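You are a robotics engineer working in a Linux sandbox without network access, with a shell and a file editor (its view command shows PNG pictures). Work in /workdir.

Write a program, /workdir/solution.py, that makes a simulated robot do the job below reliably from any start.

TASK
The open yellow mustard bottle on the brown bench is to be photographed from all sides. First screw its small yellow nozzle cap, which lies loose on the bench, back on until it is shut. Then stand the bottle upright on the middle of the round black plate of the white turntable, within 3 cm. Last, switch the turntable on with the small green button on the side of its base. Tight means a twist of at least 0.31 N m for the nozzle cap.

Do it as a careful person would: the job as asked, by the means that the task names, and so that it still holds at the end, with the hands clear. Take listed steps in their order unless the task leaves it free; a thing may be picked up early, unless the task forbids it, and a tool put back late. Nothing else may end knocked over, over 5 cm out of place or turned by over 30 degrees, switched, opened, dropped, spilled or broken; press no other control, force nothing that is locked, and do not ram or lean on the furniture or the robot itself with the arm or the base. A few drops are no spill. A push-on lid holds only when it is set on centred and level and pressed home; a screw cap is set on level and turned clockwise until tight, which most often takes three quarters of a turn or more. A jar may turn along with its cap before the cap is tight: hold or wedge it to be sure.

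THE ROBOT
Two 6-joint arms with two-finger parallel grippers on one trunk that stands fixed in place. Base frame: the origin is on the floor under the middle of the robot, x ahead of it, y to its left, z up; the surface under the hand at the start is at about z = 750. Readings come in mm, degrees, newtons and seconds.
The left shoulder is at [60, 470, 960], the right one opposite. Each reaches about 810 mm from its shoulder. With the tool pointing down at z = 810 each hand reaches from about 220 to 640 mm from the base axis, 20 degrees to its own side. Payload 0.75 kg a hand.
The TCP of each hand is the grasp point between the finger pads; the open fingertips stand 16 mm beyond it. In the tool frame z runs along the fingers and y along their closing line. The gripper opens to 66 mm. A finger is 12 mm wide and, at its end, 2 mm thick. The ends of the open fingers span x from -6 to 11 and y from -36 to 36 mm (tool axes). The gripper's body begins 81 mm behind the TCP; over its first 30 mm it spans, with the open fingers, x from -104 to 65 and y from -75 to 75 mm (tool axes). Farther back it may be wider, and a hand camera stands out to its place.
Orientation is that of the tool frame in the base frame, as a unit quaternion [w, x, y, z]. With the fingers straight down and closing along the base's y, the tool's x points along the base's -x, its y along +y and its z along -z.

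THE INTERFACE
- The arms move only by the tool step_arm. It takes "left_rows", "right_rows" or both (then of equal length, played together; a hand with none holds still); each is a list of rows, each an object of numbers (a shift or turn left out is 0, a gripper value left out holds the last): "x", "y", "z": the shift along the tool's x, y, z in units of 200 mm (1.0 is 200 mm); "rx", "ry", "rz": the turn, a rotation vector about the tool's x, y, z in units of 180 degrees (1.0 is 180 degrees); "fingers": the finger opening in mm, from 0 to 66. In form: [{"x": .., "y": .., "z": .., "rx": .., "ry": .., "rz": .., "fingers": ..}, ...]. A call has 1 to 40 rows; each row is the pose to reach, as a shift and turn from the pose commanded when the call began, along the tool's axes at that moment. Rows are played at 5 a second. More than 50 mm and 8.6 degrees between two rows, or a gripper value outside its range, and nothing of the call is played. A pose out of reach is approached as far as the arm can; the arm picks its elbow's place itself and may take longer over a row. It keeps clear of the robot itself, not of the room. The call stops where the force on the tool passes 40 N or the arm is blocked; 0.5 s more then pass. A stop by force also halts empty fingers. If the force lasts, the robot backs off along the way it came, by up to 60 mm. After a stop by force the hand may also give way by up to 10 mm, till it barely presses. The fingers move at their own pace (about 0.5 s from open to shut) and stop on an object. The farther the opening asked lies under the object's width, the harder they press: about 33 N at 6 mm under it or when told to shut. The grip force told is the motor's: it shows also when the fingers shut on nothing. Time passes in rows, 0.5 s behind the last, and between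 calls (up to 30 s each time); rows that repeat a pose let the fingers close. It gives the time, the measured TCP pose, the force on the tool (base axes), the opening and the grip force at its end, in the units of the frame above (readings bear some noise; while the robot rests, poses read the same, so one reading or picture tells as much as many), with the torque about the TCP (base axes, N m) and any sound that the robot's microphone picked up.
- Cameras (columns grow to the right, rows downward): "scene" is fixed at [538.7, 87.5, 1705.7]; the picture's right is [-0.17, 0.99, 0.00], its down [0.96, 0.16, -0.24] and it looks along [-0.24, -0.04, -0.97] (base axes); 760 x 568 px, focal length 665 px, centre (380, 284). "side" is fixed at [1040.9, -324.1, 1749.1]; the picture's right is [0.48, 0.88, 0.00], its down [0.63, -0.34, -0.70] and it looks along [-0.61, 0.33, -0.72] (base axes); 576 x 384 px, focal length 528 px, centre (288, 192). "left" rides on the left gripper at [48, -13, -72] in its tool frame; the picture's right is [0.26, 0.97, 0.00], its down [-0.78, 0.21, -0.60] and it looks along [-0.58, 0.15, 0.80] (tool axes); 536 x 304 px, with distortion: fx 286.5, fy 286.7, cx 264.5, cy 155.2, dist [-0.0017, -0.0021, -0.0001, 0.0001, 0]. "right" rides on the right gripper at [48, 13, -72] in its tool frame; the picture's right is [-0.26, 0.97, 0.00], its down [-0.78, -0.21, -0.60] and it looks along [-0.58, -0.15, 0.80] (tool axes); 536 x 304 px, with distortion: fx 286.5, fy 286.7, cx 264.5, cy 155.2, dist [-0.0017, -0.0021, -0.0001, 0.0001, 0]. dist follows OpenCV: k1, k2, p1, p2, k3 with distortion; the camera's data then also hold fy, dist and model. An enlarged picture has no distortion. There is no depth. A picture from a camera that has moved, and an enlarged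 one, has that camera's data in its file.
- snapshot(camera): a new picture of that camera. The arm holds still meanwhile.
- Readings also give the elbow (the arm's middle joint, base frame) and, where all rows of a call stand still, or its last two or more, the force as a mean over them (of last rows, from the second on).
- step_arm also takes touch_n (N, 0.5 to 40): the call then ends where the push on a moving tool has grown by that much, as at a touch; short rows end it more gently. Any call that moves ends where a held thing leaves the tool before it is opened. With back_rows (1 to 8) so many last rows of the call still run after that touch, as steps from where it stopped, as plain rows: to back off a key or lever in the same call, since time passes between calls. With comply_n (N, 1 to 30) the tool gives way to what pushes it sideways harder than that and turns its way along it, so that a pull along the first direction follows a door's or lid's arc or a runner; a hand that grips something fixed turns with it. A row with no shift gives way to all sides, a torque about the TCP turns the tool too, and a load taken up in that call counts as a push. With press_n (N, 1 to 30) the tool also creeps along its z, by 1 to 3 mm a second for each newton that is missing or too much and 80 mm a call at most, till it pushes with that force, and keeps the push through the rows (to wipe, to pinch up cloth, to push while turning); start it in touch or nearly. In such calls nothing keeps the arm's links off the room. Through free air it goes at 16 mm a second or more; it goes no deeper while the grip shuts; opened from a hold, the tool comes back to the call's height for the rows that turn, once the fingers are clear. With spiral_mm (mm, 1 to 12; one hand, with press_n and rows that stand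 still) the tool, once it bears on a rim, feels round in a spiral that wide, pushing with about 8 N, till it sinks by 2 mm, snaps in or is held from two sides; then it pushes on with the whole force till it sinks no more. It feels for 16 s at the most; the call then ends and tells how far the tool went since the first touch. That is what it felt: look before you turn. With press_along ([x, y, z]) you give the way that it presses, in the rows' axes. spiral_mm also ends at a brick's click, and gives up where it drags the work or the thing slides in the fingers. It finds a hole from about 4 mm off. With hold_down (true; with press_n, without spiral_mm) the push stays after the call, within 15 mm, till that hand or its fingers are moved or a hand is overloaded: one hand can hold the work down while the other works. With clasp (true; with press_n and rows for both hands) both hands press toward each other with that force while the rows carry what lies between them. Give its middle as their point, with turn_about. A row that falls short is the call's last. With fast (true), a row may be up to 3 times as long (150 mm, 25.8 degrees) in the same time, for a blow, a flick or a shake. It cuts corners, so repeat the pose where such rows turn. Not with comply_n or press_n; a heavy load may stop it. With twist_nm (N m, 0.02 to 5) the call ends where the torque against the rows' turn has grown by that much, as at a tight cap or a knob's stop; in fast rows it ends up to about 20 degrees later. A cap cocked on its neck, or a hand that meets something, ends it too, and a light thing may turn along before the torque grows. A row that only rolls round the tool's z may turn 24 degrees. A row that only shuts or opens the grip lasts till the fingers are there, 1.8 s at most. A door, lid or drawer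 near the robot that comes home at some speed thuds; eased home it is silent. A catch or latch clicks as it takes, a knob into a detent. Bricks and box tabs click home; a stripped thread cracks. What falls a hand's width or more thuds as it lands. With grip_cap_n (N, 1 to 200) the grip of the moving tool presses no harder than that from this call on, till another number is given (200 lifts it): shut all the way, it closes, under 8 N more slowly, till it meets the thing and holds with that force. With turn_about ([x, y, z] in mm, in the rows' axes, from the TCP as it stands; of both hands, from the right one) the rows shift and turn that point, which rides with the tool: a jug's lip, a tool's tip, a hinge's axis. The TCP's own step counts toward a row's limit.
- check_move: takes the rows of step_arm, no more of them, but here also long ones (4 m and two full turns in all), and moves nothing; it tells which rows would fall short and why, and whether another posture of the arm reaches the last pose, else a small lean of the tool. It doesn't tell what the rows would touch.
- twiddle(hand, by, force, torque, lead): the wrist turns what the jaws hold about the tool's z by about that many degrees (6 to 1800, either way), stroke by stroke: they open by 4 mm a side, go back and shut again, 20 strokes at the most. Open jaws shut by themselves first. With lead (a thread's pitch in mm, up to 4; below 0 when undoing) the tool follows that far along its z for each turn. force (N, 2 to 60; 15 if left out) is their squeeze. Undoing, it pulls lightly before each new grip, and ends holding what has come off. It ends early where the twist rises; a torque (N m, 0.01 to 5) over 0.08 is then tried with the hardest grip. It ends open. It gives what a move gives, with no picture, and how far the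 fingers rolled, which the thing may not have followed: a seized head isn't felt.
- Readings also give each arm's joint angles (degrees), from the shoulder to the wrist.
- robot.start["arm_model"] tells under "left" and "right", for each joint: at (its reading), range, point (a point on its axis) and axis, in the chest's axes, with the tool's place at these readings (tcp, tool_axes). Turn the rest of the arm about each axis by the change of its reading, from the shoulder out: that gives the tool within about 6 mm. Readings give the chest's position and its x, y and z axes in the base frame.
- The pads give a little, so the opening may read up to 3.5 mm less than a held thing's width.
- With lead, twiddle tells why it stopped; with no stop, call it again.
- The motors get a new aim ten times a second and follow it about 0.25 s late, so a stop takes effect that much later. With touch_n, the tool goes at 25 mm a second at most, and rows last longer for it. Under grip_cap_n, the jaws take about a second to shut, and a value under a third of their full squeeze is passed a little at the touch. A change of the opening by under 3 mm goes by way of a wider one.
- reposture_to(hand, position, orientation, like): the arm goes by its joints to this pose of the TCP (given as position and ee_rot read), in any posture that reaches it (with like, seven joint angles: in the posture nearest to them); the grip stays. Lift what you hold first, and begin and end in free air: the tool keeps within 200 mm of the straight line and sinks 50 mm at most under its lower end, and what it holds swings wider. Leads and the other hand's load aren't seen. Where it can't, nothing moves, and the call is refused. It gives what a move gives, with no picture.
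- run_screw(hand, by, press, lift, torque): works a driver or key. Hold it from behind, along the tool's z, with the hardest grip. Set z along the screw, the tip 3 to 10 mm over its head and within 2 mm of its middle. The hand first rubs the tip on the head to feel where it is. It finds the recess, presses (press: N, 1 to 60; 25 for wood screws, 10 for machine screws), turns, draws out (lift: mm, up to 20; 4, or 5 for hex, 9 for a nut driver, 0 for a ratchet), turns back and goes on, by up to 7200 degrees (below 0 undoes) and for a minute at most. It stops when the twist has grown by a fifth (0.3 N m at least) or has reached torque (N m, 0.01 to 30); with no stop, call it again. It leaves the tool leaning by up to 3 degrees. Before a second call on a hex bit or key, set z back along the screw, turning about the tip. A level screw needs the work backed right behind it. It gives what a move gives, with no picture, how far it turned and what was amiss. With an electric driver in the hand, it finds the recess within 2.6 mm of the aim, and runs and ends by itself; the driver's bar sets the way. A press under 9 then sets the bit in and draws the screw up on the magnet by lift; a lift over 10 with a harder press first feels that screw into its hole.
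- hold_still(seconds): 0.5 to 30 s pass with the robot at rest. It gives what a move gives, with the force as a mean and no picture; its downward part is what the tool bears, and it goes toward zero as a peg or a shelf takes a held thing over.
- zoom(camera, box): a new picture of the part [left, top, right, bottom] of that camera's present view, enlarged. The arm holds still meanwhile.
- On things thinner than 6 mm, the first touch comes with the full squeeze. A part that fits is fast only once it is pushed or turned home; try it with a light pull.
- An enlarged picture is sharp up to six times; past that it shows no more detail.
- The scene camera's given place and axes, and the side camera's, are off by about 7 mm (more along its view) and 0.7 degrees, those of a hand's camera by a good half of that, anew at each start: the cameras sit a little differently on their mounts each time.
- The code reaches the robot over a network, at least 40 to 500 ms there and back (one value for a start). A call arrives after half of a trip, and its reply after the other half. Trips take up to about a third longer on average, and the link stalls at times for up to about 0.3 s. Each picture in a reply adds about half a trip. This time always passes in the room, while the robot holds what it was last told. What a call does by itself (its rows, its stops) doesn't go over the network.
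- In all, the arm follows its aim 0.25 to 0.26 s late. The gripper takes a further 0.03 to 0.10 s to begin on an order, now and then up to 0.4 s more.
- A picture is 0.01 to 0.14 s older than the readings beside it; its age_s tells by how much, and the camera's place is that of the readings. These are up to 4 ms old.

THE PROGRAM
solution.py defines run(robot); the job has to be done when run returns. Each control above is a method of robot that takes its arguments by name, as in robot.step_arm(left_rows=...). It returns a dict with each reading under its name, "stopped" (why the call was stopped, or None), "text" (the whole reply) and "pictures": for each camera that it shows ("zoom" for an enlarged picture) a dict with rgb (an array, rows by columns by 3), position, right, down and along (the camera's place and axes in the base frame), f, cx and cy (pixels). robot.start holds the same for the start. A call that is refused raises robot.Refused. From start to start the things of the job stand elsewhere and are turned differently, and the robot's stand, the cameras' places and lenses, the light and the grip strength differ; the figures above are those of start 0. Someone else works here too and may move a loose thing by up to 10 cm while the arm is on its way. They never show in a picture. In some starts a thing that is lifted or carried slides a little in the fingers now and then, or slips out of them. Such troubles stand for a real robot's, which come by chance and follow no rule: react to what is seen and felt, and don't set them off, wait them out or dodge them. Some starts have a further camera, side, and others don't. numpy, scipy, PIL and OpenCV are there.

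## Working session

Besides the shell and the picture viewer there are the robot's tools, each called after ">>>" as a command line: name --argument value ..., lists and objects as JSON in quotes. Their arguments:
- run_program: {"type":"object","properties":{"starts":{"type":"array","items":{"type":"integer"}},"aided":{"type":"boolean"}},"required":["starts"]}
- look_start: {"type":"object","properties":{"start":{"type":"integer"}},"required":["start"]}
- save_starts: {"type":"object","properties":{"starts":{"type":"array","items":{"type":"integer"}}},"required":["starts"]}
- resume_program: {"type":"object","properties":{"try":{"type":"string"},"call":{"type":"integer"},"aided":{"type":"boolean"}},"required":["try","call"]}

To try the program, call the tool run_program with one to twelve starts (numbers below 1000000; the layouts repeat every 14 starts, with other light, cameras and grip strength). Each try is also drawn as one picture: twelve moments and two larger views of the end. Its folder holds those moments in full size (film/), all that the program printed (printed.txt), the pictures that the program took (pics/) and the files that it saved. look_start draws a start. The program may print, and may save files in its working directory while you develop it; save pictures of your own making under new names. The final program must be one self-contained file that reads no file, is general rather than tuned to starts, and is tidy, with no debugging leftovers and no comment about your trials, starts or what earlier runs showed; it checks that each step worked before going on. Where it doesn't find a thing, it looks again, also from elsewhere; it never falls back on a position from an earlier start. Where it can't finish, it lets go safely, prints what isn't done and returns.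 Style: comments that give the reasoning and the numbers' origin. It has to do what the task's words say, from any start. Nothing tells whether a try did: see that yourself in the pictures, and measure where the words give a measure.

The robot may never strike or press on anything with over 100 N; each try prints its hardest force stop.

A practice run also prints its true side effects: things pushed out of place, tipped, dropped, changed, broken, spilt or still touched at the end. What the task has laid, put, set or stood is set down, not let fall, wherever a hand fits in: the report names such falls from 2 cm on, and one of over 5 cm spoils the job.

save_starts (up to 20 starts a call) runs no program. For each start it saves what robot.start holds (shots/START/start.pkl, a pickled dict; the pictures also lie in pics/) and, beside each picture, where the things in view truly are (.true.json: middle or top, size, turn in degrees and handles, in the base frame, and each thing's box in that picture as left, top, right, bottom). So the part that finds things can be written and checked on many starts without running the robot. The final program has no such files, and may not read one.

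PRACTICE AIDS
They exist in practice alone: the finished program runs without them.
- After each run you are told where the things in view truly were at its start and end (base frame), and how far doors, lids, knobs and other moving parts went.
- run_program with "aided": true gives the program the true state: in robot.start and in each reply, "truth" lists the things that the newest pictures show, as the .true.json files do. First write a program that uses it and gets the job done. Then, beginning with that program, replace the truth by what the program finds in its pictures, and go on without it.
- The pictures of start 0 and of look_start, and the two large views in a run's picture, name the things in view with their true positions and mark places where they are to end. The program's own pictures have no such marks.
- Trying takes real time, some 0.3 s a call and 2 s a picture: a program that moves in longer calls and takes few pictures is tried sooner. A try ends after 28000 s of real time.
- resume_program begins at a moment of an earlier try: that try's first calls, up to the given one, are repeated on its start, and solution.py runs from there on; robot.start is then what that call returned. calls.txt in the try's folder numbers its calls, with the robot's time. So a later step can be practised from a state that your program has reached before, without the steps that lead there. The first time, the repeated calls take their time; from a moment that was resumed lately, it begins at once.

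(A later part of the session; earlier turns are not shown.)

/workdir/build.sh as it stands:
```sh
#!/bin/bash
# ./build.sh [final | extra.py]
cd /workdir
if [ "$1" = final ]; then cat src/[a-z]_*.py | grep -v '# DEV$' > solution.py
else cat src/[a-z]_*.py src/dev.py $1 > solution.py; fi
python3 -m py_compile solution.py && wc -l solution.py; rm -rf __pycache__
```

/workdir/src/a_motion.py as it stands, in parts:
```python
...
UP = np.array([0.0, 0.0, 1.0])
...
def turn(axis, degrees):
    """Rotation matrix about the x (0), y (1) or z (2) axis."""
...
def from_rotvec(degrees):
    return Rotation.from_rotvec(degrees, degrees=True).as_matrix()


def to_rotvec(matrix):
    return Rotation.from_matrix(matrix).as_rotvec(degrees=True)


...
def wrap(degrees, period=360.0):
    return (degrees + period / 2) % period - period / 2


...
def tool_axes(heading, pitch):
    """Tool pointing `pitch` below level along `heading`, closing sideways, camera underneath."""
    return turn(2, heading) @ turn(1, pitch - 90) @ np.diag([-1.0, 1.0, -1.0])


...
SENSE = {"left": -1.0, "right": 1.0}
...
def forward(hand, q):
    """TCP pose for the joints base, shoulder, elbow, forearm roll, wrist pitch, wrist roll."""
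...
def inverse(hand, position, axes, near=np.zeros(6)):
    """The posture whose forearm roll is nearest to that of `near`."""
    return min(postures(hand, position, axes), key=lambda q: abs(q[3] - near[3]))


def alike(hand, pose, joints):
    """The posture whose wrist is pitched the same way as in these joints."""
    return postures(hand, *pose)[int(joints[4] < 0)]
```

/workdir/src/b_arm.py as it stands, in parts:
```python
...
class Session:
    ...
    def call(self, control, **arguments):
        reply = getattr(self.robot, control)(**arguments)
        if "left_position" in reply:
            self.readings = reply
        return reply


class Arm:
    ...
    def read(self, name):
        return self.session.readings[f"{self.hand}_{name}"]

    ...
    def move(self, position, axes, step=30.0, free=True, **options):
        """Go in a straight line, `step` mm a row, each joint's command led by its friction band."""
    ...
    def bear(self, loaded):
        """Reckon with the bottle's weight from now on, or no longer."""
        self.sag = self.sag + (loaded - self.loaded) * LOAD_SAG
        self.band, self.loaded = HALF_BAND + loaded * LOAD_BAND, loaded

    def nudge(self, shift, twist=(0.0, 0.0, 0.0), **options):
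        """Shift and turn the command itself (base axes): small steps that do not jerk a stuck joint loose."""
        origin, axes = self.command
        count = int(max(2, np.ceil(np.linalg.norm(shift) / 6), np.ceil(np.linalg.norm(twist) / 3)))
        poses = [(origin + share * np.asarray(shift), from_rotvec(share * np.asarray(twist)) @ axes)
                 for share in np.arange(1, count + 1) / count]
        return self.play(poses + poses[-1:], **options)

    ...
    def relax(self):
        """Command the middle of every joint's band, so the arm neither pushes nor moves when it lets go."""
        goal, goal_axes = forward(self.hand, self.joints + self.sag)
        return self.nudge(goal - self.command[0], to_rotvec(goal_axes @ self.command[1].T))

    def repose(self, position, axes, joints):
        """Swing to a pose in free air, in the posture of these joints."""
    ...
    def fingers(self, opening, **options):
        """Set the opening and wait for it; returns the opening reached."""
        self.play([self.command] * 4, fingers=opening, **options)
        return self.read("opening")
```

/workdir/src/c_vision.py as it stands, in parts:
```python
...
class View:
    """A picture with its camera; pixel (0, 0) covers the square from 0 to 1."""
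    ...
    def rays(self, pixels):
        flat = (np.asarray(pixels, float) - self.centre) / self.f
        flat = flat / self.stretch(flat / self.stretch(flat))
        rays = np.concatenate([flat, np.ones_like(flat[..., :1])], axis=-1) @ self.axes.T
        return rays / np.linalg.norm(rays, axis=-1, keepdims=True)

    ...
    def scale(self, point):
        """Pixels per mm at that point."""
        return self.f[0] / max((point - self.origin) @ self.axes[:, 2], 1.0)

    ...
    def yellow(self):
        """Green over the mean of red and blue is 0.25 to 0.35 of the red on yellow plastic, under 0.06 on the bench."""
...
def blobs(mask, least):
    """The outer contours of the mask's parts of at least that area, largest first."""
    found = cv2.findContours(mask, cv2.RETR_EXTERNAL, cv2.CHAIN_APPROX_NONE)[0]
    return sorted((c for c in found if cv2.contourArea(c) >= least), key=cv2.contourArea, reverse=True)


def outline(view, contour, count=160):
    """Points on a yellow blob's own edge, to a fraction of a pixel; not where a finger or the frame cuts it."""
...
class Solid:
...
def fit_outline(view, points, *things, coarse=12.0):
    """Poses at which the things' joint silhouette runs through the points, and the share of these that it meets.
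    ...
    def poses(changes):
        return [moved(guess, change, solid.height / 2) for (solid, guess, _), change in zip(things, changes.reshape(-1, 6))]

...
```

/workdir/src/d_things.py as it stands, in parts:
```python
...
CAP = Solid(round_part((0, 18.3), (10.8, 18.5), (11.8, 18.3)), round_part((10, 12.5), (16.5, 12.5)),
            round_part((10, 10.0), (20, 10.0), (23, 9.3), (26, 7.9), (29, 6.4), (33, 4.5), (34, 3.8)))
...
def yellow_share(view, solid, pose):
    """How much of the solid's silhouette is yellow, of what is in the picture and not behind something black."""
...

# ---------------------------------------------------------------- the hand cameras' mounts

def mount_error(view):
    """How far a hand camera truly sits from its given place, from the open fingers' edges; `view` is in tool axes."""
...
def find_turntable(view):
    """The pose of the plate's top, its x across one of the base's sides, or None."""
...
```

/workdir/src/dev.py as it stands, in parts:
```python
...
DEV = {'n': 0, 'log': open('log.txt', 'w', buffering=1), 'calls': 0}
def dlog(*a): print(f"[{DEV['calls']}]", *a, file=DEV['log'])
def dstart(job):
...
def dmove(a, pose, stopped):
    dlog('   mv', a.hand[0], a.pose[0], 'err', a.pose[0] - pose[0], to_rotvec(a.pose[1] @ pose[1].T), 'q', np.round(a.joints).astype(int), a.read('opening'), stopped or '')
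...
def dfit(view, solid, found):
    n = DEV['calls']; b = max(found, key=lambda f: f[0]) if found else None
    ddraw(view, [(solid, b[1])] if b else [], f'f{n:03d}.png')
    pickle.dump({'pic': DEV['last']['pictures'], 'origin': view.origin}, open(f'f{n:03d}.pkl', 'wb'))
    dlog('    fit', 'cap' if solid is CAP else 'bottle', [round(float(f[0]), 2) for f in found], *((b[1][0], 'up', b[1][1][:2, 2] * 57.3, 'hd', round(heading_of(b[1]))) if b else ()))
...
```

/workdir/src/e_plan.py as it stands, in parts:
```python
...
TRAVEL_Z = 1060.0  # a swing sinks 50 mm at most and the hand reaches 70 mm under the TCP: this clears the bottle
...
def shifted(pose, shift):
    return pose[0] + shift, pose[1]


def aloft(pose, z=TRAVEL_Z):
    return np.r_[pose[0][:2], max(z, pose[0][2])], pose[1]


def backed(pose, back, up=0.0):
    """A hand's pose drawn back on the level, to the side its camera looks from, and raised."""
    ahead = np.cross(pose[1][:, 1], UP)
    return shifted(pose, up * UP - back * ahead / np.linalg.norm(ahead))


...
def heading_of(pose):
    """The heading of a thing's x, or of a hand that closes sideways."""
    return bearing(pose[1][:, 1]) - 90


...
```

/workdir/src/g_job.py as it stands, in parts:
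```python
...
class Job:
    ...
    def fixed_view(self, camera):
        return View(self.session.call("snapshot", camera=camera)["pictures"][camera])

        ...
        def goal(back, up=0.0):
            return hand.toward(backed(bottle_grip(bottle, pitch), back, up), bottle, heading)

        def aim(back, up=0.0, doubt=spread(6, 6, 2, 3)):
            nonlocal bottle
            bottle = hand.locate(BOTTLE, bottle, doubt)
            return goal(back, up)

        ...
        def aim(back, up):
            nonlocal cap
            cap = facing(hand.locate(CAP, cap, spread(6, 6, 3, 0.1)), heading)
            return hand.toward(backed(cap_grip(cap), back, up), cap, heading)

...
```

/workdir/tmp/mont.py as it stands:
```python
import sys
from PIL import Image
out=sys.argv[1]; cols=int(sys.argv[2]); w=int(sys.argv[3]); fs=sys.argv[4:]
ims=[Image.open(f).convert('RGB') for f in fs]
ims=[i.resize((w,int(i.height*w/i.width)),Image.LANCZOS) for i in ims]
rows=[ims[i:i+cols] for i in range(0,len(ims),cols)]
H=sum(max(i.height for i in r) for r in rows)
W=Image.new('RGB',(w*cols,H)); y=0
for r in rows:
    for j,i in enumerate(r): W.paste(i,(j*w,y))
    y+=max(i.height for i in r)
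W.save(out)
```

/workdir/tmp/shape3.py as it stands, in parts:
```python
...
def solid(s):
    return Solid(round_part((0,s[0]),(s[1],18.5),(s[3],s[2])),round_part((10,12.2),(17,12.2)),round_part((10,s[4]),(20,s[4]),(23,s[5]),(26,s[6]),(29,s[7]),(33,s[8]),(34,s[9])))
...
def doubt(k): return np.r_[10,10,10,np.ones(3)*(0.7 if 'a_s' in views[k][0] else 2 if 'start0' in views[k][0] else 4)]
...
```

```bash
cd /workdir; cat tmp/e15.py; cat tmp/lg.sh tmp/sv.sh tmp/off.py tmp/t1.py tmp/t2.py; ls runs
```

```text
def roll(R, deg, per=4.0, **k):
    o, a = R.command
    n = int(np.ceil(abs(deg) / per))
    return R.play([(o, a @ turn(2, deg * (i + 1) / n)) for i in range(n)], **k)
def st(R, tag, s=None):
    dlog(tag, R.pose[0], 'q5', R.joints[5].round(1), 'lag', np.round(R.lag, 2).tolist(), 'Tz', round(float(np.dot(R.read('wrist_torque'), R.pose[1][:, 2])), 2), R.read('opening'), R.read('contact_force'), s or '')

def run(robot):
    job = Job(robot); dstart(job); DEV['aided'] = True
    R = job.right
    R.command = forward('right', R.joints + np.array([0., -1.1, -0.8, -0.2, -0.2, 0.4])); R.sag = np.array([0, -2.9, -0.5, 0, 0, 0])
    st(R, 'start')
    for k in range(5):
        R.nudge(7 * UP); st(R, 'pull')
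    dtruth(job.session, 'pulled')
    R.relax(); st(R, 'relaxed')
    R.fingers(OPEN); st(R, 'open')
    dtruth(job.session, 'open')
    roll(R, -310, 8); st(R, 'back')
    R.fingers(0); st(R, 'closed')
    dtruth(job.session, 'closed')
    for k in range(31):
        s = roll(R, 10, 2.5); st(R, 'turn', s)
        if k % 4 == 3: dtruth(job.session, '')
    dtruth(job.session, 'turned')
#!/bin/bash
# lg.sh dir from to
sed -n "/$2/,${3:-\$}p" /workdir/runs/$1*/log.txt | sed 's/T  noz.*t[0-9]* \[/T [/; s/\.0,/,/g; s/\.0\]/]/g; s/  */ /g; s/\[ /[/g' | cut -c1-190
#!/bin/bash
# sv.sh run from-regex exclude-regex
for d in /workdir/runs/$1*; do echo == ${d##*/}; tail -1 $d/printed.txt; sed -n "/$2/,\$p" $d/log.txt | grep -v '^ \|^,\|STATE' | sed 's/T\(.*\) noz \[[^]]*\] y[-0-9.]* /T\1 /; s/\.0,/,/g; s/\.0\]/]/g; s/  */ /g; s/\[ /[/g' | grep -v "${3:-XXXX}" | cut -c1-${4:-170}; done
import sys,glob,pickle,time,json,os
exec(''.join(open(f).read() for f in sorted(glob.glob('/workdir/src/[a-g]_*.py'))))
exec(open('/workdir/src/dev.py').read().replace("open('log.txt', 'w', buffering=1)","sys.stdout"))
def lv(f):
    d=pickle.load(open(f,'rb')); v=View(list(d['pic'].values())[0]); v.origin=d['origin']; return v,d
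import sys,glob,pickle,time,json
exec(''.join(open(f).read() for f in ('src/a_motion.py','src/c_vision.py','src/d_things.py')))
np.set_printoptions(suppress=True, linewidth=200, precision=0)
from PIL import Image
T={}
for s in range(20):
    for f in glob.glob(f'shots/{s}/pics/*.true.json'):
        for t in json.load(open(f))['things']:
            if 'centre' in t: T.setdefault(s%14,{})[t['name']]=np.array(t['centre'])
pickle.dump(T,open('tmp/layouts.pkl','wb'))
for s in range(20):
    o=pickle.load(open(f'shots/{s}/start.pkl','rb'))
    for cam in ('scene','side'):
        if cam not in o['pictures']: continue
        v=View(o['pictures'][cam]); t0=time.time(); b=find_bottle(v); c=find_cap(v,b); p=find_turntable(v); hull,oth=find_bench(v)
        e=lambda P,n,per: 'None' if P is None else f"{P[0][:2]-T[s%14].get(n,np.zeros(3))[:2]} {wrap(bearing(P[1][:,0]),per):.0f}"
        print(s,cam[:2],'B',e(b,'mustard bottle',180),'C',e(c,'nozzle cap',1),'P',e(p,'turntable plate',90),'x0',None if hull is None else hull[:,0].min(),f'{time.time()-t0:.1f}')
        if cam=='scene':
            im=from_above(v,750)[0].astype(np.uint8).copy()
            if hull is not None: cv2.polylines(im,[np.int32((hull-GRID[0,0])/CELL)[:,::-1].copy()],True,(0,255,0))
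            for q in oth: cv2.circle(im,tuple(np.int32((q-GRID[0,0])/CELL)[::-1].tolist()),1,(255,0,255),-1)
            Image.fromarray(im).save(f'tmp/o{s:02d}.png')
import sys,glob,pickle,time,json
exec(''.join(open(f).read() for f in ('src/a_motion.py','src/c_vision.py','src/d_things.py','src/e_plan.py')))
np.set_printoptions(suppress=True, linewidth=200, precision=0)
T=pickle.load(open('tmp/layouts.pkl','rb'))
for s in range(14):
    L=Layout(BOTTLE); t=T[s]; L.bottle=standing(t['mustard bottle']); L.cap=standing(t['nozzle cap']); L.plate=standing(t['turntable plate'],0,797)
    c=t['nozzle cap'][:2]+[220,-100]; L.clutter=np.array([c+[x,y] for x in range(-36,49,12) for y in range(-48,37,12)])
    x0=250 if s in (5,10) else 215
    L.bench=np.array([[x0,-400],[720,-400],[720,400],[x0,400]],np.float32)
    m0=L.capping()[2]
    t0=time.time(); W=L.workplaces(); t1=time.time(); (hand,pitch,a,slide,lift,b),v=L.move_for(W); t2=time.time()
    out=f'{s} B {L.bottle[0][:2]} C {L.cap[0][:2]} P {L.plate[0][:2]} now {m0:.0f} W {W[0][1]:.0f} {hand[0]}{pitch} {heading_of(a):.0f}->{b[0][:2]} {wrap(heading_of(b)):.0f} s{slide} l{lift} m {v:.0f} t {t1-t0:.1f} {t2-t1:.1f}'
    L.bottle=b; bb,cc,m=L.capping(); roll=inverse('right',*cap_grip(facing(neck(bb,5),work_heading(bb))))[5]
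    L.shape=SHUT_BOTTLE; L.cap=None
    (hand,pitch,a,slide,lift,b),v=L.move_for(L.plate_places())
    print(out,f'| cap {m:.0f} roll {roll:.0f} | {hand[0]}{pitch} {wrap(heading_of(a)):.0f}->{wrap(heading_of(b)):.0f} s{slide} l{lift} m {v:.0f}')
002_start0
003_start0
004_start6
004_start7
005_start7
006_start6
006_start7
007_start6
008_start6
009_start6
010_start7
011_start21
011_start7
012_start35
012_start7
013_start2
013_start7
014_start2
015_start2
016_start2
017_start7
018_start7
019_start7
020_start7
021_start7
022_start0
022_start2
022_start4
022_start7
023_start0
024_start0
025_start0
026_start0
026_start2
026_start4
026_start7
027_start2
028_start2
029_start7
```

View /workdir/start0/pics/000_scene.png

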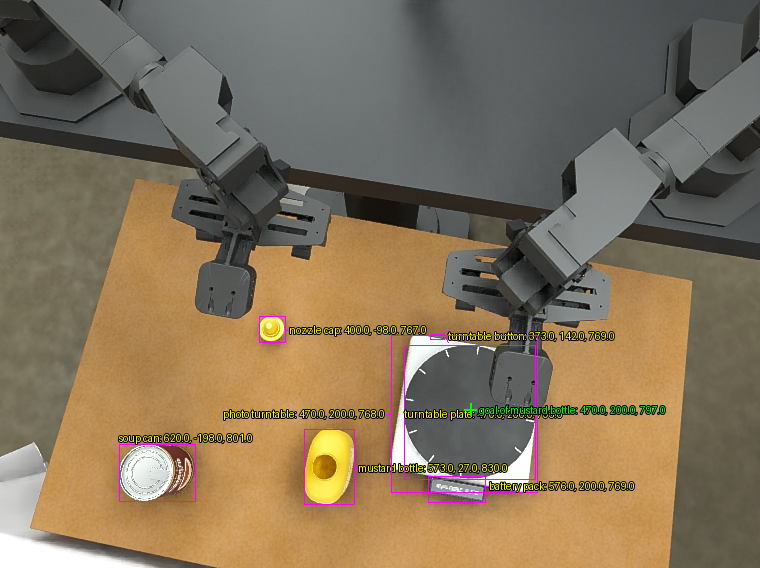

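View /workdir/start0/pics/000_side.png

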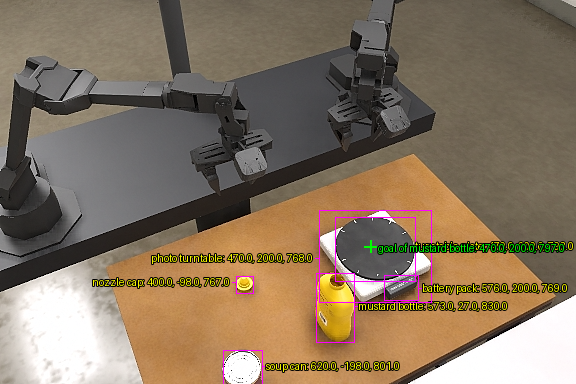

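```bash
cd /workdir; tmp/sv.sh 026_start7 survey 'XXX' 170 | tail -95; cat shots/0/pics/000_scene.true.json | head -c 2500
```

```text
[22] mv r [388.3 -49.6 887.4] err [-0.3 -1.1 0.2] [-0.2 -0. -0.1] q [56 23 101 -25 24 36] 53.7 
[23] mv r [392. -52.8 887.5] err [0.9 0.3 0.4] [0.1 -0.4 0.3] q [50 22 102 11 20 -16] 53.8 
[24] mv r [393.6 -56.9 895.6] err [-0. 0.8 8.6] [0.4 -0.6 -0. ] q [45 22 100 35 29 -56] 53.5 
[25] mv r [396.2 -64.5 883.2] err [0.1 -2.2 -3.7] [-0.5 0.2 0.5] q [40 27 94 42 43 -79] 53.5 
[26] mv r [398.5 -67.3 886.5] err [-0.1 -0.4 -0.2] [-0.2 0.3 -0.1] q [38 32 85 42 58 -93] 53.5 
[27] mv r [401.6 -71. 886.5] err [0.5 0.5 -0.1] [0.1 -0.3 -0.2] q [36 38 74 39 72 -104] 53.5 
[28] T carried t0 | mus [406, -72, 874] y-55.0 t7 [-119. -108. -107.]
[29] mv r [403.7 -70.5 878.2] err [2.6 1. 1.6] [0.2 -0.6 -0.1] q [36 39 74 39 71 -105] 53.5 
[30] down [403.3 -70.7 873. ] 0.8 [2.7, 1.2, 1] [-0. -0.6 -0.3 0.7 -0.1 -0.1] 
[31] down [403.5 -70.6 866.6] 0.4 [3.1, 2, 0.7] [0. -0.7 -0.3 0.6 0. 0. ] 
[32] down [403.3 -71.1 860.3] 0.1 [2.8, 1.9, 1.4] [0. -0.7 -0.4 0.7 -0.1 -0. ] 
[33] down [403.4 -70.9 854.3] 0.1 [2.8, 1.5, 1.2] [0. -0.7 -0.3 0.7 0. 0.1] 
[34] down [403.8 -70.6 848.8] 0.6 [2.4, 2.2, 1.7] [0. -0.8 -0.1 0.7 -0.1 -0. ] 
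[35] down [403.6 -69.8 846. ] 3.8 [2.6, 2, 3.6] [0. -0.5 -0.2 0.5 -0.2 -0.3] 
[36] down [403.1 -67.8 845.2] 9.0 [-1.4, 0.5, 7] [-0. -0. -0. 0. -0.4 -0.8] 
[37] T down t0 | mus [409, -68, 833] y-56.0 t5 [-122. -112. -66.]
[40] T open t0 | mus [406, -65, 830] y-56.0 t0 [-119. -115. -63.]
[41] mv r [464. -149.9 847.7] err [1.8 -0.6 -2.5] [-0.4 0.1 -0. ] q [25 44 72 37 75 -114] 66.3 
[42] T back t0 | mus [406, -65, 830] y-56.0 t0 [-119. -115. -63.]
[43] mv r [462.8 -150.9 1064.7] err [-1.2 -1. 4.7] [0.1 -0.7 0.3] q [25 36 43 37 104 -93] 66.3 
[44] mv r [262.3 -519.6 1076.8] err [2.3 0.4 -3.2] [0.5 1. 0.5] q [-14 -28 113 0 96 1] 66.3 
[45] survey [390.7 -55.9 750. ] -56 [269.9 -172.8 750. ] [453.7 161.4 797. ] 0
[45] margins 31 21 -230
[46] mv r [348.7 -88.4 1053.8] err [0.3 -2.2 -6.2] [-0.7 0.5 -0.1] q [53 26 54 0 101 19] 66.3 
[47] mv r [350.4 -83.5 1020.4] err [2. 2.7 -7.6] [-0.4 0.4 0.1] q [53 26 60 0 94 19] 66.3 
[48] fit bottle [0.69, 0.7] [424.5 -63.1 754.2] up [-4.1 1.2] hd -55
[49] mv r [362.6 -88. 988.8] err [-0.4 0.1 -2.8] [-0.9 0.3 0.2] q [53 26 67 -4 86 19] 66.3 
[50] fit bottle [0.69, 0.69] [421.2 -62. 754.9] up [-4.4 1.2] hd -55
[51] mv r [359.8 -89.1 965.1] err [-0.8 -1.6 -2.2] [-0.2 0.3 0.2] q [53 25 72 -4 81 20] 66.3 
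[52] fit bottle [0.96, 0.96] [418.1 -61.8 755.2] up [-3.8 1.4] hd -54
[53] mv r [358.3 -88.6 1070. ] err [-1.5 0.5 10. ] [1.2 -0.7 0.1] q [54 25 53 -4 99 19] 66.3 
[54] mv r [309.2 -215.1 1049.1] err [1.9 2.7 -10.9] [-1.6 1.3 -0.2] q [46 1 91 0 90 -84] 66.3 
[55] mv r [306.5 -220.2 897.5] err [-0.8 -2.4 -0.5] [-0.2 0.1 0.2] q [45 7 114 0 59 -84] 66.3 
[56] fit cap [0.99, 0.99] [295. -182.4 754.8] up [-0.5 0.6] hd -230
[57] mv r [322.4 -215.5 812. ] err [-0.3 0.2 -0.8] [0.1 -0. 0.2] q [45 19 116 -1 45 -85] 66.3 
[58] fit cap [1, 1] [286.9 -179.8 750.2] up [-2.1 -0.2] hd -230
[59] mv r [285. -176.6 790.2] err [0.4 2.1 -1.2] [-0.2 0.2 0.2] q [53 22 117 -2 40 -75] 66.3 
[60] fit cap [1, 1] [287. -174.1 752. ] up [-2.2 -0.2] hd -230
[61] mv r [284.7 -174. 771. ] err [0.2 -0.9 1. ] [0.1 0.2 0.2] q [54 25 117 -2 37 -74] 66.3 
[62] fit cap [1, 1] [285.6 -173.7 752.1] up [-2.9 -0. ] hd -230
[62] steer [-1.7 -0.1 0.9] [0.5 0.8 0.2]
[64] fit cap [0.99, 0.99] [285.6 -173.4 752.3] up [-3. -0.] hd -230
[64] steer [-0.2 1.3 0.4] [-0.1 0.1 0. ]
[66] T closed 35.7 t0 | mus [406, -65, 830] y-56.0 t0 [-119. -114. -63.]
[67] mv r [285.9 -170.9 809.9] err [1.6 0.9 1.1] [-0.1 -0.2 -0. ] q [54 20 116 -4 43 -72] 35.7 
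[68] fit cap [1, 1] [287.4 -171.7 792.5] up [-3.2 0. ] hd -230
[68] in hand [0.9 0.2 17.5] [0.2 -0.4 -57. ]
[69] mv r [286.5 -171.6 999.5] err [0.6 -0.7 -0.5] [0.4 -0. -0.1] q [54 2 99 -3 76 -75] 35.7 
[71] mv r [481.1 -186.7 996.1] err [0.6 1.6 -3.9] [-0.2 0.5 -0.3] q [34 32 55 0 93 0] 35.7 
[72] mv l [321.9 49.3 1058.3] err [1.3 0.9 -1.7] [0.4 0.3 0.2] q [60 -2 125 10 -23 -8] 65.9 
[73] mv l [318.8 43.9 872.4] err [-1.8 -4.5 4.1] [-0.3 -0. -0.6] q [60 30 130 4 -61 -1] 65.9 
[74] fit bottle [0.61] [394.1 -69.7 742.7] up [-0.2 -1.4] hd -58
[75] mv l [346.6 7.4 838.4] err [1.5 -3.1 1.7] [-0.8 -0.4 0. ] q [58 40 119 0 -58 -1] 65.9 
[76] fit bottle [0.84, 0.56] [400.2 -73.2 745.6] up [-1.2 -2.1] hd -58
[77] mv l [361.8 -19.5 829.9] err [-1.9 0.8 0.4] [0.2 0.3 0.1] q [59 43 111 2 -53 -3] 65.9 
[78] fit bottle [0.84, 0.85] [402.3 -72.9 748.6] up [-1.3 -2.7] hd -57
[78] steer [-2.3 1.9 2.6] [-0.2 0.2 0.5]
[79] mv l [384. -52.2 830.6] err [-0.6 -2.2 -2.1] [0.1 -0.1 -0.2] q [59 46 101 2 -46 -4] 65.9 
[80] fit bottle []
[81] mv l [403.1 -78.2 830.9] err [-0.2 1.4 -1.7] [0.1 0. 0. ] q [58 50 92 2 -41 -4] 65.9 
[82] T before closing t5 | mus [406, -65, 830] y-56.0 t0 [74. -126. 165.]
[84] T closed 50.2 t5 | mus [406, -65, 830] y-56.0 t0 [74. -126. 165.]
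[85] down [404.7 -80.7 830.9] 6.1 [-7.9, 11.7, 11.6] [-0.2 0.1 -0.4 -0.1 -0.4 -0.1] 
[86] down [405.4 -81.8 830.9] 12.1 [-7.6, 11.7, 13.1] [-0.2 0.5 -0.4 0.1 0. -0.2] 
[87] T pressed t5 | mus [408, -68, 830] y-56.0 t0 [72. -123. 164.]
[88] fit cap [0.84, 0.86] [479.5 -186.8 977.6] up [0.4 -0.4] hd 34
[88] in hand [1.7 1.3 18. ] [0.5 -0.5 -57. ]
[89] mv r [404. -56.9 1011.3] err [-0.4 -1. 0.2] [-0.3 -0.2 0.2] q [52 41 37 -5 102 15] 35.7 
[90] fit2 0.83 neck [413.7 -63. 913.4] up [-3.8 1.4] hd -55 cap-neck [-10.6 5.5 79.9] capup [-4. 1.6] capmid-botmid [-17.1 8. 176.7]
[91] T t1 | mus [408, -69, 830] y-56.0 t0 [-4. 5. 179.]
[92] mv r [409.5 -59.9 963.3] err [0.1 0.3 -7.5] [-0.7 0.6 -0.2] q [51 40 47 -4 93 16] 35.7 
[93] fit2 0.84 neck [410.9 -63.3 912.6] up [-3.8 1.5] hd -55 cap-neck [-2.4 2.4 32.8] capup [-3.2 2.2] capmid-botmid [-8.7 5. 129.5]
[94] T t1 | mus [408, -69, 830] y-56.0 t0 [1. 2. 131.]
[95] mv r [409.2 -63. 949.2] err [-0.5 -1.1 -1.3] [-0.1 0.2 -0.2] q [51 39 53 -4 88 16] 35.7 
[96] fit2 0.7 neck [409.7 -63.4 912.2] up [-3.8 1.4] hd -55 cap-neck [-1.5 -0.3 19. ] capup [-3.6 1.6] capmid-botmid [-7.8 2.1 115.7]
[97] T t1 | mus [408, -69, 830] y-56.0 t0 [0. -1. 117.]
[97] steer [-0.7 0.4 -1.1] [0. -0.2 -0.2]
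[98] mv r [410.1 -62.5 937.1] err [0.6 -0.2 -1.2] [0.1 -0.2 -0.1] q [51 39 55 -4 85 16] 35.7 
[99] fit2 0.71 neck [408.8 -63.3 912.1] up [-3.8 1.4] hd -55 cap-neck [0.5 0.1 7. ] capup [-4. 1.3] capmid-botmid [-6. 2.4 103.8]
[100] T t0 | mus [409, -69, 830] y-56.0 t0 [0. 0. 105.]
[100] steer [0.6 0.4 -1.1] [-0. 0.2 -0.1]
[101] down [410.2 -62.2 934.3] 3.2 [15.6, 19.3, 2.7] [-0.1 -2.4 0.1 0.2 -0.4 0.1] 
[102] down [409.4 -63.2 926.5] 1.4 [15.1, 20.6, 1.8] [-0.1 -2.2 -0.4 0.1 -0. 0.2] 
[103] down [409.5 -62.9 924.9] 5.8 [14.1, 19, 6.3] [-0.1 -2. -0.1 0. -0.3 0.1] 
[104] down [409.6 -62.9 924.9] 11.8 [11.5, 16.8, 10.3] [-0.1 -1.4 0.1 0.1 -0.5 0.3] 
[105] fit2 0.68 neck [408. -63.1 912. ] up [-3.8 1.4] hd -54 cap-neck [1. -0. -5.1] capup [-4.6 0.5] capmid-botmid [-5.7 2.1 91.6]
[106] T t0 | mus [409, -69, 830] y-56.0 t0 [0. -1. 93.]
[107] turn [409.3 -63.6 925. ] 36.0 [-0.1 -1. -0.6 0.3 -0. 0.2] [-0.02, -0.47, 0.11] 35.7
[108] turn [409.4 -64.1 924.8] 56.0 [-0.1 -1. -0.7 0.3 0. 0.4] [-0.7, 0.04, 0.07] 35.6
[109] turn [409. -65.1 924.9] 76.0 [-0. -1. -0.6 0.2 -0.4 0.4] [-0.99, 0.6, 0.03] 35.7
[110] turn [408.6 -65.5 924.6] 96.0 [-0. -1. -0.6 0.2 -0.5 0.3] [-0.84, 0.61, 0.07] 35.7
[111] turn [408.3 -65.1 924.2] 115.0 [0. -1.1 -0.6 -0.1 -0.5 0.5] [-0.15, 0.3, 0.11] 35.7
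[112] turn [408.5 -64.8 923.7] 136.0 [0.1 -1. -0.8 -0.3 -0.1 0.4] [0.1, 0.65, 0.08] 35.7
[113] turn [408.2 -64.6 923.5] 156.0 [0. -1.1 -0.8 -0.2 -0.2 0.4] [0.49, 0.3, 0.12] 35.7
[114] T turned t1 | mus [409, -69, 830] y-56.0 t1 [0. 0. 91.]
{"time_s": 0.0, "things": [{"name": "mustard bottle", "centre": [573.0, 27.0, 830.0], "size": [91.0, 55.0, 160.0], "yaw": 180.0, "tilt": 0, "foot_top_z": [750.0, 910.0], "box": [304, 429, 354, 504]}, {"name": "photo turntable", "top": [470.0, 200.0, 797.0], "size": [130.0, 130.0], "yaw": 0.0}, {"name": "turntable button", "centre": [373.0, 142.0, 769.0], "handles": [[371.0, 142.0, 769.0]], "moves": "slides", "axis": [1.0, 0.0, 0.0], "now": -0.0, "shut_open": [0.0, 2.0], "box": [430, 334, 444, 339]}, {"name": "nozzle cap", "centre": [400.0, -98.0, 767.0], "size": [37.0, 37.0, 34.0], "yaw": 180.0, "tilt": 0, "foot_top_z": [750.0, 784.0], "box": [259, 316, 285, 342]}, {"name": "turntable plate", "centre": [470.0, 200.0, 793.0], "moves": "turns", "axis": [0.0, 0.0, 1.0], "pivot": [470.0, 200.0, 750.0], "now": -0.0, "shut_open": [0.0, 90.0], "box": [404, 345, 535, 479]}, {"name": "photo turntable", "centre": [470.0, 200.0, 768.0], "size": [190.0, 190.0, 36.0], "yaw": -90.0, "tilt": 0, "foot_top_z": [750.0, 786.0], "box": [391, 335, 537, 492]}, {"name": "battery pack", "centre": [576.0, 200.0, 769.0], "size": [75.0, 21.0, 24.0], "yaw": -90.0, "tilt": 0, "foot_top_z": [757.0, 781.0], "box": [428, 476, 485, 502]}, {"name": "soup can", "centre": [620.0, -198.0, 801.0], "size": [67.0, 67.0, 102.0], "yaw": 180.0, "tilt": 0, "foot_top_z": [750.0, 852.0], "box": [119, 444, 195, 501]}]}
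```

```bash
cd /workdir; cp -r src tmp/src_ctx3; cat > src/f_hand.py <<'EOF'


# ---------------------------------------------------------------- a hand with its camera

OPEN = 66.0


class Setback(Exception):
    """A step did not work; the hands withdraw and the job goes on from a fresh look."""


def composed(outer, inner):
    return outer[0] + outer[1] @ inner[0], outer[1] @ inner[1]


def inverted(pose):
    return -pose[0] @ pose[1], pose[1].T


def apart(a, b):
    """The level distance between two poses."""
    return np.linalg.norm((a[0] - b[0])[:2])


class Hand(Arm):
    """An arm steered by its own camera.

    The motors' readings are off by centimetres and degrees, but by nearly the same over a short way. So a thing is
    located in the frame of the readings, and located again at every step toward it.
    """

    def __init__(self, session, hand):
        super().__init__(session, hand)
        self.mount = np.zeros(3)
        self.grip = None  # the opening at which the fingers closed on something
        self.way_out = []  # poses that lead clear of the things on the bench

    def look(self):
        picture = self.session.call("snapshot", camera=self.hand)["pictures"][self.hand]
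        return View(picture, self.pose[1] @ self.mount)

    def calibrate(self):
        view, (position, axes) = self.look(), self.pose
        view.origin, view.axes = (view.origin - position) @ axes, axes.T @ view.axes
        self.mount += mount_error(view)

    def locate(self, solid, guess, doubt):
        name = "cap" if solid is CAP else "bottle"
        pose = find_near(self.look(), solid, guess, doubt)
        if pose is None:
            raise Setback(f"the {self.hand} camera does not find the {name}")
        if apart(pose, guess) > 10 + 1.5 * doubt[0]:
            raise Setback(f"the {name} is no longer where it was")
        return pose

    def check_arrival(self, pose, stopped):
        dmove(self, pose, stopped)  # DEV
        if stopped:
            raise Setback(f"the {self.hand} arm was stopped: {stopped}")
        position, axes = self.pose
        if np.linalg.norm(position - pose[0]) > 35 or np.linalg.norm(to_rotvec(axes @ pose[1].T)) > 10:
            raise Setback(f"the {self.hand} arm did not get where it was sent")

    def go(self, pose, **options):
        self.check_arrival(pose, self.move(*pose, **options))

    def swing_to(self, pose, like=None):
        """To a pose at travel height, with the wrist pitched as it will be in the pose `like`."""
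        self.withdraw()
        try:
            stopped = self.repose(*pose, alike(self.hand, pose, inverse(self.hand, *(like or pose))))
        except self.session.robot.Refused as refusal:
            stopped = str(refusal)
        self.check_arrival(pose, stopped)

    def withdraw(self):
        """Out from among the things and up to travel height."""
        while self.way_out:
            self.go(self.way_out.pop(0), step=20)
        if self.pose[0][2] < TRAVEL_Z - 30:
            self.move(*aloft(self.pose))

    def park(self):
        """Beside the bench, out of every fixed camera's way."""
        side = -SENSE[self.hand]
        pose = np.array([260.0, 520.0 * side, TRAVEL_Z + 20]), tool_axes(15 * side, 90)
        if np.linalg.norm(self.pose[0] - pose[0]) > 60:
            self.swing_to(pose)

    def toward(self, goal, seen, heading):
        """A goal found from a thing as seen, which truly stands upright at that heading.

        The wrist's errors turn the camera but hardly the way that the arm moves, so the way is turned back by them.
        """
        at = self.pose[0]
        return at + turn(2, heading) @ seen[1].T @ (goal[0] - at), goal[1]

    def steer(self, aim, within, degrees, tries=6):
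        """Correct the pose until aim(), which looks, asks for less than `within` (mm, tool axes) and those degrees."""
        for attempt in range(tries + 1):
            position, axes = aim()
            at, at_axes = self.pose
            miss, twist = (position - at) @ at_axes, to_rotvec(axes @ at_axes.T)
            dlog("     steer", miss, twist @ at_axes)  # DEV
            if (abs(miss) <= within).all() and np.linalg.norm(twist) <= degrees:
                return True
            if attempt == tries:
                return False
            if np.linalg.norm(miss) > 8:
                self.go((position, axes))
            else:
                # What is nearly right is left alone, so that the sticky shoulder is not jerked loose for it.
                self.nudge(at_axes @ np.where(abs(miss) > 0.5 * np.asarray(within), miss, 0), twist)

    def close(self, narrowest, widest, thing):
        opening = self.fingers(0)
        if not narrowest < opening < widest:
            self.fingers(OPEN)
            raise Setback(f"the {self.hand} fingers did not close on the {thing}")
        self.grip = opening

    @property
    def holds(self):
        return self.grip is not None and self.read("opening") > self.grip - 6

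    def carry(self, pose, stretch=40.0, **options):
        """Go in short stretches, so that a load that slides from between the fingers is not dragged along."""
        start, start_axes = self.pose
        twist = to_rotvec(pose[1] @ start_axes.T)
        count = 1 + int(max(np.linalg.norm(pose[0] - start) / stretch, np.linalg.norm(twist) / stretch * 2))
        for share in np.arange(1, count + 1) / count:
            self.go((start + share * (pose[0] - start), from_rotvec(share * twist) @ start_axes), step=12, **options)
            if not self.holds:
                raise Setback(f"the {self.hand} hand's load has slipped")

    def touch_down(self, most, push):
        """Sink until the command is `push` mm farther under the reading than in free air; False if it never is."""
        q = self.joints
        sinking = np.sign(wrap(inverse(self.hand, *shifted(self.pose, -5 * UP), q) - q))
        free = self.pose[0][2] - min(self.command[0][2], forward(self.hand, q + self.sag + sinking * self.band)[0][2])
        for _ in range(int((most + push + free - self.pose[0][2] + self.command[0][2]) / 6) + 1):
            stopped = self.nudge(-6 * UP)
            dlog("     down", self.pose[0], round(self.pose[0][2] - self.command[0][2] - free, 1), self.read("contact_force"), self.lag, stopped or "")  # DEV
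            if stopped or self.pose[0][2] - self.command[0][2] > free + push:
                return True
        return False

    def let_go(self):
        """Open with the arm at ease, so that it does not spring."""
        self.bear(False)
        self.relax()
        self.fingers(OPEN)
        self.grip = None
EOF
python3 - <<'EOF'
import re
p='/workdir/src/d_things.py'
s=open(p).read()
s=s.replace('''# ---------------------------------------------------------------- the hand cameras' mounts
''','''def find_near(view, solid, guess, doubt):
    """The pose of a yellow thing near `guess`, or of the likeliest blob elsewhere, or None."""
    middle, found = solid.middle(guess), []
    size = (solid.radius * view.scale(middle)) ** 2
    for blob in blobs(view.yellow(), 0.15 * size)[:3]:
        points, ray = outline(view, blob), view.rays(blob[:, 0].mean(0))
        if len(points) < 25:
            continue
        on_ray = view.origin + ray * np.linalg.norm(middle - view.origin)
        for start in (guess, (guess[0] + on_ray - middle, guess[1])):
            (pose,), share = fit_outline(view, points, (solid, start, doubt), coarse=solid.radius / 7)
            sound = pose[1][2, 2] > np.cos(np.radians(15)) and abs(pose[0][2] - guess[0][2]) < 50
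            if sound and share > 0.5 and yellow_share(view, solid, pose) > 0.7:
                found.append((share, pose))
    dfit(view, solid, found)  # DEV
    return max(found, key=lambda fit: fit[0])[1] if found else None


# ---------------------------------------------------------------- the hand cameras' mounts
''')
open(p,'w').write(s)
EOF
cat > tmp/e16.py <<'EOF'

def run(robot):
    job = Job(robot); dstart(job)
    job.park(); L = job.left; L.calibrate()
    plate = find_turntable(job.fixed_view('scene'))
    T = {t['name']: t for t in job.session.call('snapshot', camera='scene')['truth']}
    dlog(plate[0], heading_of(plate), T['turntable button'])
    axes = tool_axes(0, 55)
    face = np.array(T['turntable button']['handles'][0])
    touch = face - axes @ (-0.8, 0, 16), axes
    look = backed(touch, 70, 70)
    L.swing_to(aloft(look), touch)
    L.fingers(0)
    for back, up in ((70, 70), (50, 35), (35, 18)):
        L.go(backed(touch, back, up))
        v = L.look(); n = DEV['calls']
        pickle.dump({'pic': DEV['last']['pictures'], 'origin': v.origin, 'pose': L.pose, 'face': face}, open(f'f{n:03d}.pkl', 'wb'))
        Image.fromarray(v.rgb.astype(np.uint8)).save(f'f{n:03d}.png')
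EOF
./build.sh tmp/e16.py
```

```text
1251 solution.py
```

>>> run_program --starts '[0,7,10,4]' --aided true

```text
start 0: the program ran to its end; ended at 18 s after 14 calls; force stops 0; side effects: none; picture: runs/030_start0/film.png
truly, at the start (base frame, mm): mustard bottle middle [573.0, 27.0, 830.0], turned 180.0 degrees; photo turntable top [470.0, 200.0, 797.0], turned 0.0 degrees; turntable button middle [373.0, 142.0, 769.0], slid to -0.0 (shut 0.0, open 2.0); nozzle cap middle [400.0, -98.0, 767.0], turned 180.0 degrees; turntable plate middle [470.0, 200.0, 793.0], turned to -0.0 degrees (shut 0.0, open 90.0); photo turntable middle [470.0, 200.0, 768.0], turned -90.0 degrees; battery pack middle [576.0, 200.0, 769.0], turned -90.0 degrees; soup can middle [620.0, -198.0, 801.0], turned 180.0 degrees
truly, at the end (base frame, mm): mustard bottle middle [573.0, 27.0, 830.0], turned 180.0 degrees; photo turntable top [470.0, 200.0, 797.0], turned 0.0 degrees; turntable button middle [373.0, 142.0, 769.0], slid to -0.0 (shut 0.0, open 2.0); turntable plate middle [470.0, 200.0, 793.0], turned to -0.0 degrees (shut 0.0, open 90.0); photo turntable middle [470.0, 200.0, 768.0], turned -90.0 degrees; battery pack middle [576.0, 200.0, 769.0], turned -90.0 degrees; nozzle cap middle [400.0, -98.0, 767.0], turned 180.0 degrees; soup can middle [620.0, -198.0, 801.0], turned 180.0 degrees
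truly, parts that move: turntable button slides from 0 (shut) to 2 (open) mm: -0 at the start, -0 to -0 on the way, -0 at the end; turntable plate turns from 0 (shut) to 90 (open) degrees: -0 at the start, -0 to -0 on the way, -0 at the end

start 7: the program ran to its end; ended at 15 s after 13 calls; force stops 0; side effects: none; picture: runs/030_start7/film.png
truly, at the start (base frame, mm): mustard bottle middle [391.0, -55.0, 830.0], turned 180.0 degrees; photo turntable top [470.0, 150.0, 797.0], turned 0.0 degrees; turntable button middle [373.0, 92.0, 769.0], slid to -0.0 (shut 0.0, open 2.0); nozzle cap middle [287.0, -180.0, 767.0], turned 180.0 degrees; turntable plate middle [470.0, 150.0, 793.0], turned to -0.0 degrees (shut 0.0, open 90.0); soup can middle [507.0, -280.0, 801.0], turned 180.0 degrees; photo turntable middle [470.0, 150.0, 768.0], turned -90.0 degrees; battery pack middle [576.0, 150.0, 769.0], turned -90.0 degrees
truly, at the end (base frame, mm): mustard bottle middle [391.0, -55.0, 830.0], turned 180.0 degrees; photo turntable top [470.0, 150.0, 797.0], turned 0.0 degrees; turntable button middle [373.0, 92.0, 769.0], slid to -0.0 (shut 0.0, open 2.0); turntable plate middle [470.0, 150.0, 793.0], turned to -0.0 degrees (shut 0.0, open 90.0); photo turntable middle [470.0, 150.0, 768.0], turned -90.0 degrees; battery pack middle [576.0, 150.0, 769.0], turned -90.0 degrees; nozzle cap middle [287.0, -180.0, 767.0], turned 180.0 degrees; soup can middle [507.0, -280.0, 801.0], turned 180.0 degrees
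truly, parts that move: turntable button slides from 0 (shut) to 2 (open) mm: -0 at the start, -0 to -0 on the way, -0 at the end; turntable plate turns from 0 (shut) to 90 (open) degrees: -0 at the start, -0 to -0 on the way, -0 at the end

start 10: the program ran to its end; ended at 15 s after 13 calls; force stops 0; side effects: none; picture: runs/030_start10/film.png
truly, at the start (base frame, mm): mustard bottle middle [316.0, -46.0, 830.0], turned 180.0 degrees; photo turntable top [520.0, 200.0, 797.0], turned 0.0 degrees; turntable button middle [423.0, 142.0, 769.0], slid to -0.0 (shut 0.0, open 2.0); turntable plate middle [520.0, 200.0, 793.0], turned to -0.0 degrees (shut 0.0, open 90.0); nozzle cap middle [319.0, -130.0, 767.0], turned 180.0 degrees; photo turntable middle [520.0, 200.0, 768.0], turned -90.0 degrees; battery pack middle [626.0, 200.0, 769.0], turned -90.0 degrees; soup can middle [539.0, -230.0, 801.0], turned 180.0 degrees
truly, at the end (base frame, mm): mustard bottle middle [316.0, -46.0, 830.0], turned 180.0 degrees; photo turntable top [520.0, 200.0, 797.0], turned 0.0 degrees; turntable button middle [423.0, 142.0, 769.0], slid to -0.0 (shut 0.0, open 2.0); turntable plate middle [520.0, 200.0, 793.0], turned to -0.0 degrees (shut 0.0, open 90.0); photo turntable middle [520.0, 200.0, 768.0], turned -90.0 degrees; nozzle cap middle [319.0, -130.0, 767.0], turned 180.0 degrees; battery pack middle [626.0, 200.0, 769.0], turned -90.0 degrees; soup can middle [539.0, -230.0, 801.0], turned 180.0 degrees
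truly, parts that move: turntable button slides from 0 (shut) to 2 (open) mm: -0 at the start, -0 to -0 on the way, -0 at the end; turntable plate turns from 0 (shut) to 90 (open) degrees: -0 at the start, -0 to -0 on the way, -0 at the end

start 4: the program crashed; ended at 7 s after 7 calls; force stops 0; side effects: none; picture: runs/030_start4/film.png
truly, at the start (base frame, mm): mustard bottle middle [563.0, -51.0, 830.0], turned 180.0 degrees; photo turntable top [470.0, 200.0, 797.0], turned 0.0 degrees; turntable plate middle [470.0, 200.0, 793.0], turned to -0.0 degrees (shut 0.0, open 90.0); photo turntable middle [470.0, 200.0, 768.0], turned -90.0 degrees; battery pack middle [576.0, 200.0, 769.0], turned -90.0 degrees; nozzle cap middle [400.0, -99.0, 767.0], turned 180.0 degrees
truly, at the end (base frame, mm): mustard bottle middle [563.0, -51.0, 830.0], turned 180.0 degrees; photo turntable top [470.0, 200.0, 797.0], turned 0.0 degrees
truly, parts that move: turntable plate turns from 0 (shut) to 90 (open) degrees: -0 at the start, -0 to -0 on the way, -0 at the end
Traceback (most recent call last):
  File "solution.py", line 1240, in run
    dlog(plate[0], heading_of(plate), T['turntable button'])
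                                      ~^^^^^^^^^^^^^^^^^^^^
KeyError: 'turntable button'
```

```bash
cd /workdir; ls runs/030_start0; python3 tmp/mont.py tmp/m0.png 3 536 runs/030_start0/f0*.png runs/030_start7/f0*.png runs/030_start10/f0*.png; cat runs/030_start0/log.txt
```

```text
calls.txt
f010.pkl
f010.png
f012.pkl
f012.png
f014.pkl
f014.png
film
film.png
log.txt
pics
printed.txt
solution.py
[2]    mv r [ 262.4 -519.4 1076.6] err [ 2.4  0.6 -3.4] [ 0.1  1.  -0.1] q [-14 -28 113   0  95   1] 65.9 
[3]    mv l [ 263.7  520.8 1076.4] err [ 3.7  0.8 -3.6] [-0.2  0.9 -0.3] q [-14 -28 113   0  95   1] 65.8 
[6] [471.5 198.  797. ] -0.2556076048714857 {'name': 'turntable button', 'centre': [373.0, 142.0, 769.0], 'handles': [[371.0, 142.0, 769.0]], 'moves': 'slides', 'axis': [1.0, 0.0, 0.0], 'now': -0.0, 'shut_open': [0.0, 2.0]}
[7]    mv l [ 289.7  146.1 1053.2] err [-1.5  4.1 -6.8] [1.  0.9 0.3] q [ 70  -2 100 -34  73  78] 65.8 
[9]    mv l [291.2 141.5 851.6] err [ 0.  -0.5 -0. ] [-0.  -0.3 -0.3] q [ 71  16 120 -52  43 109] 0.1 
[11]    mv l [311.  141.6 816.5] err [-0.2 -0.4 -0.1] [ 0.   0.3 -0.1] q [ 67  22 119 -57  39 113] 0.1 
[13]    mv l [325.9 141.8 799.7] err [-0.3 -0.2  0.1] [ 0.  -0.  -0.1] q [ 65  26 118 -61  37 116] 0.1 
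```

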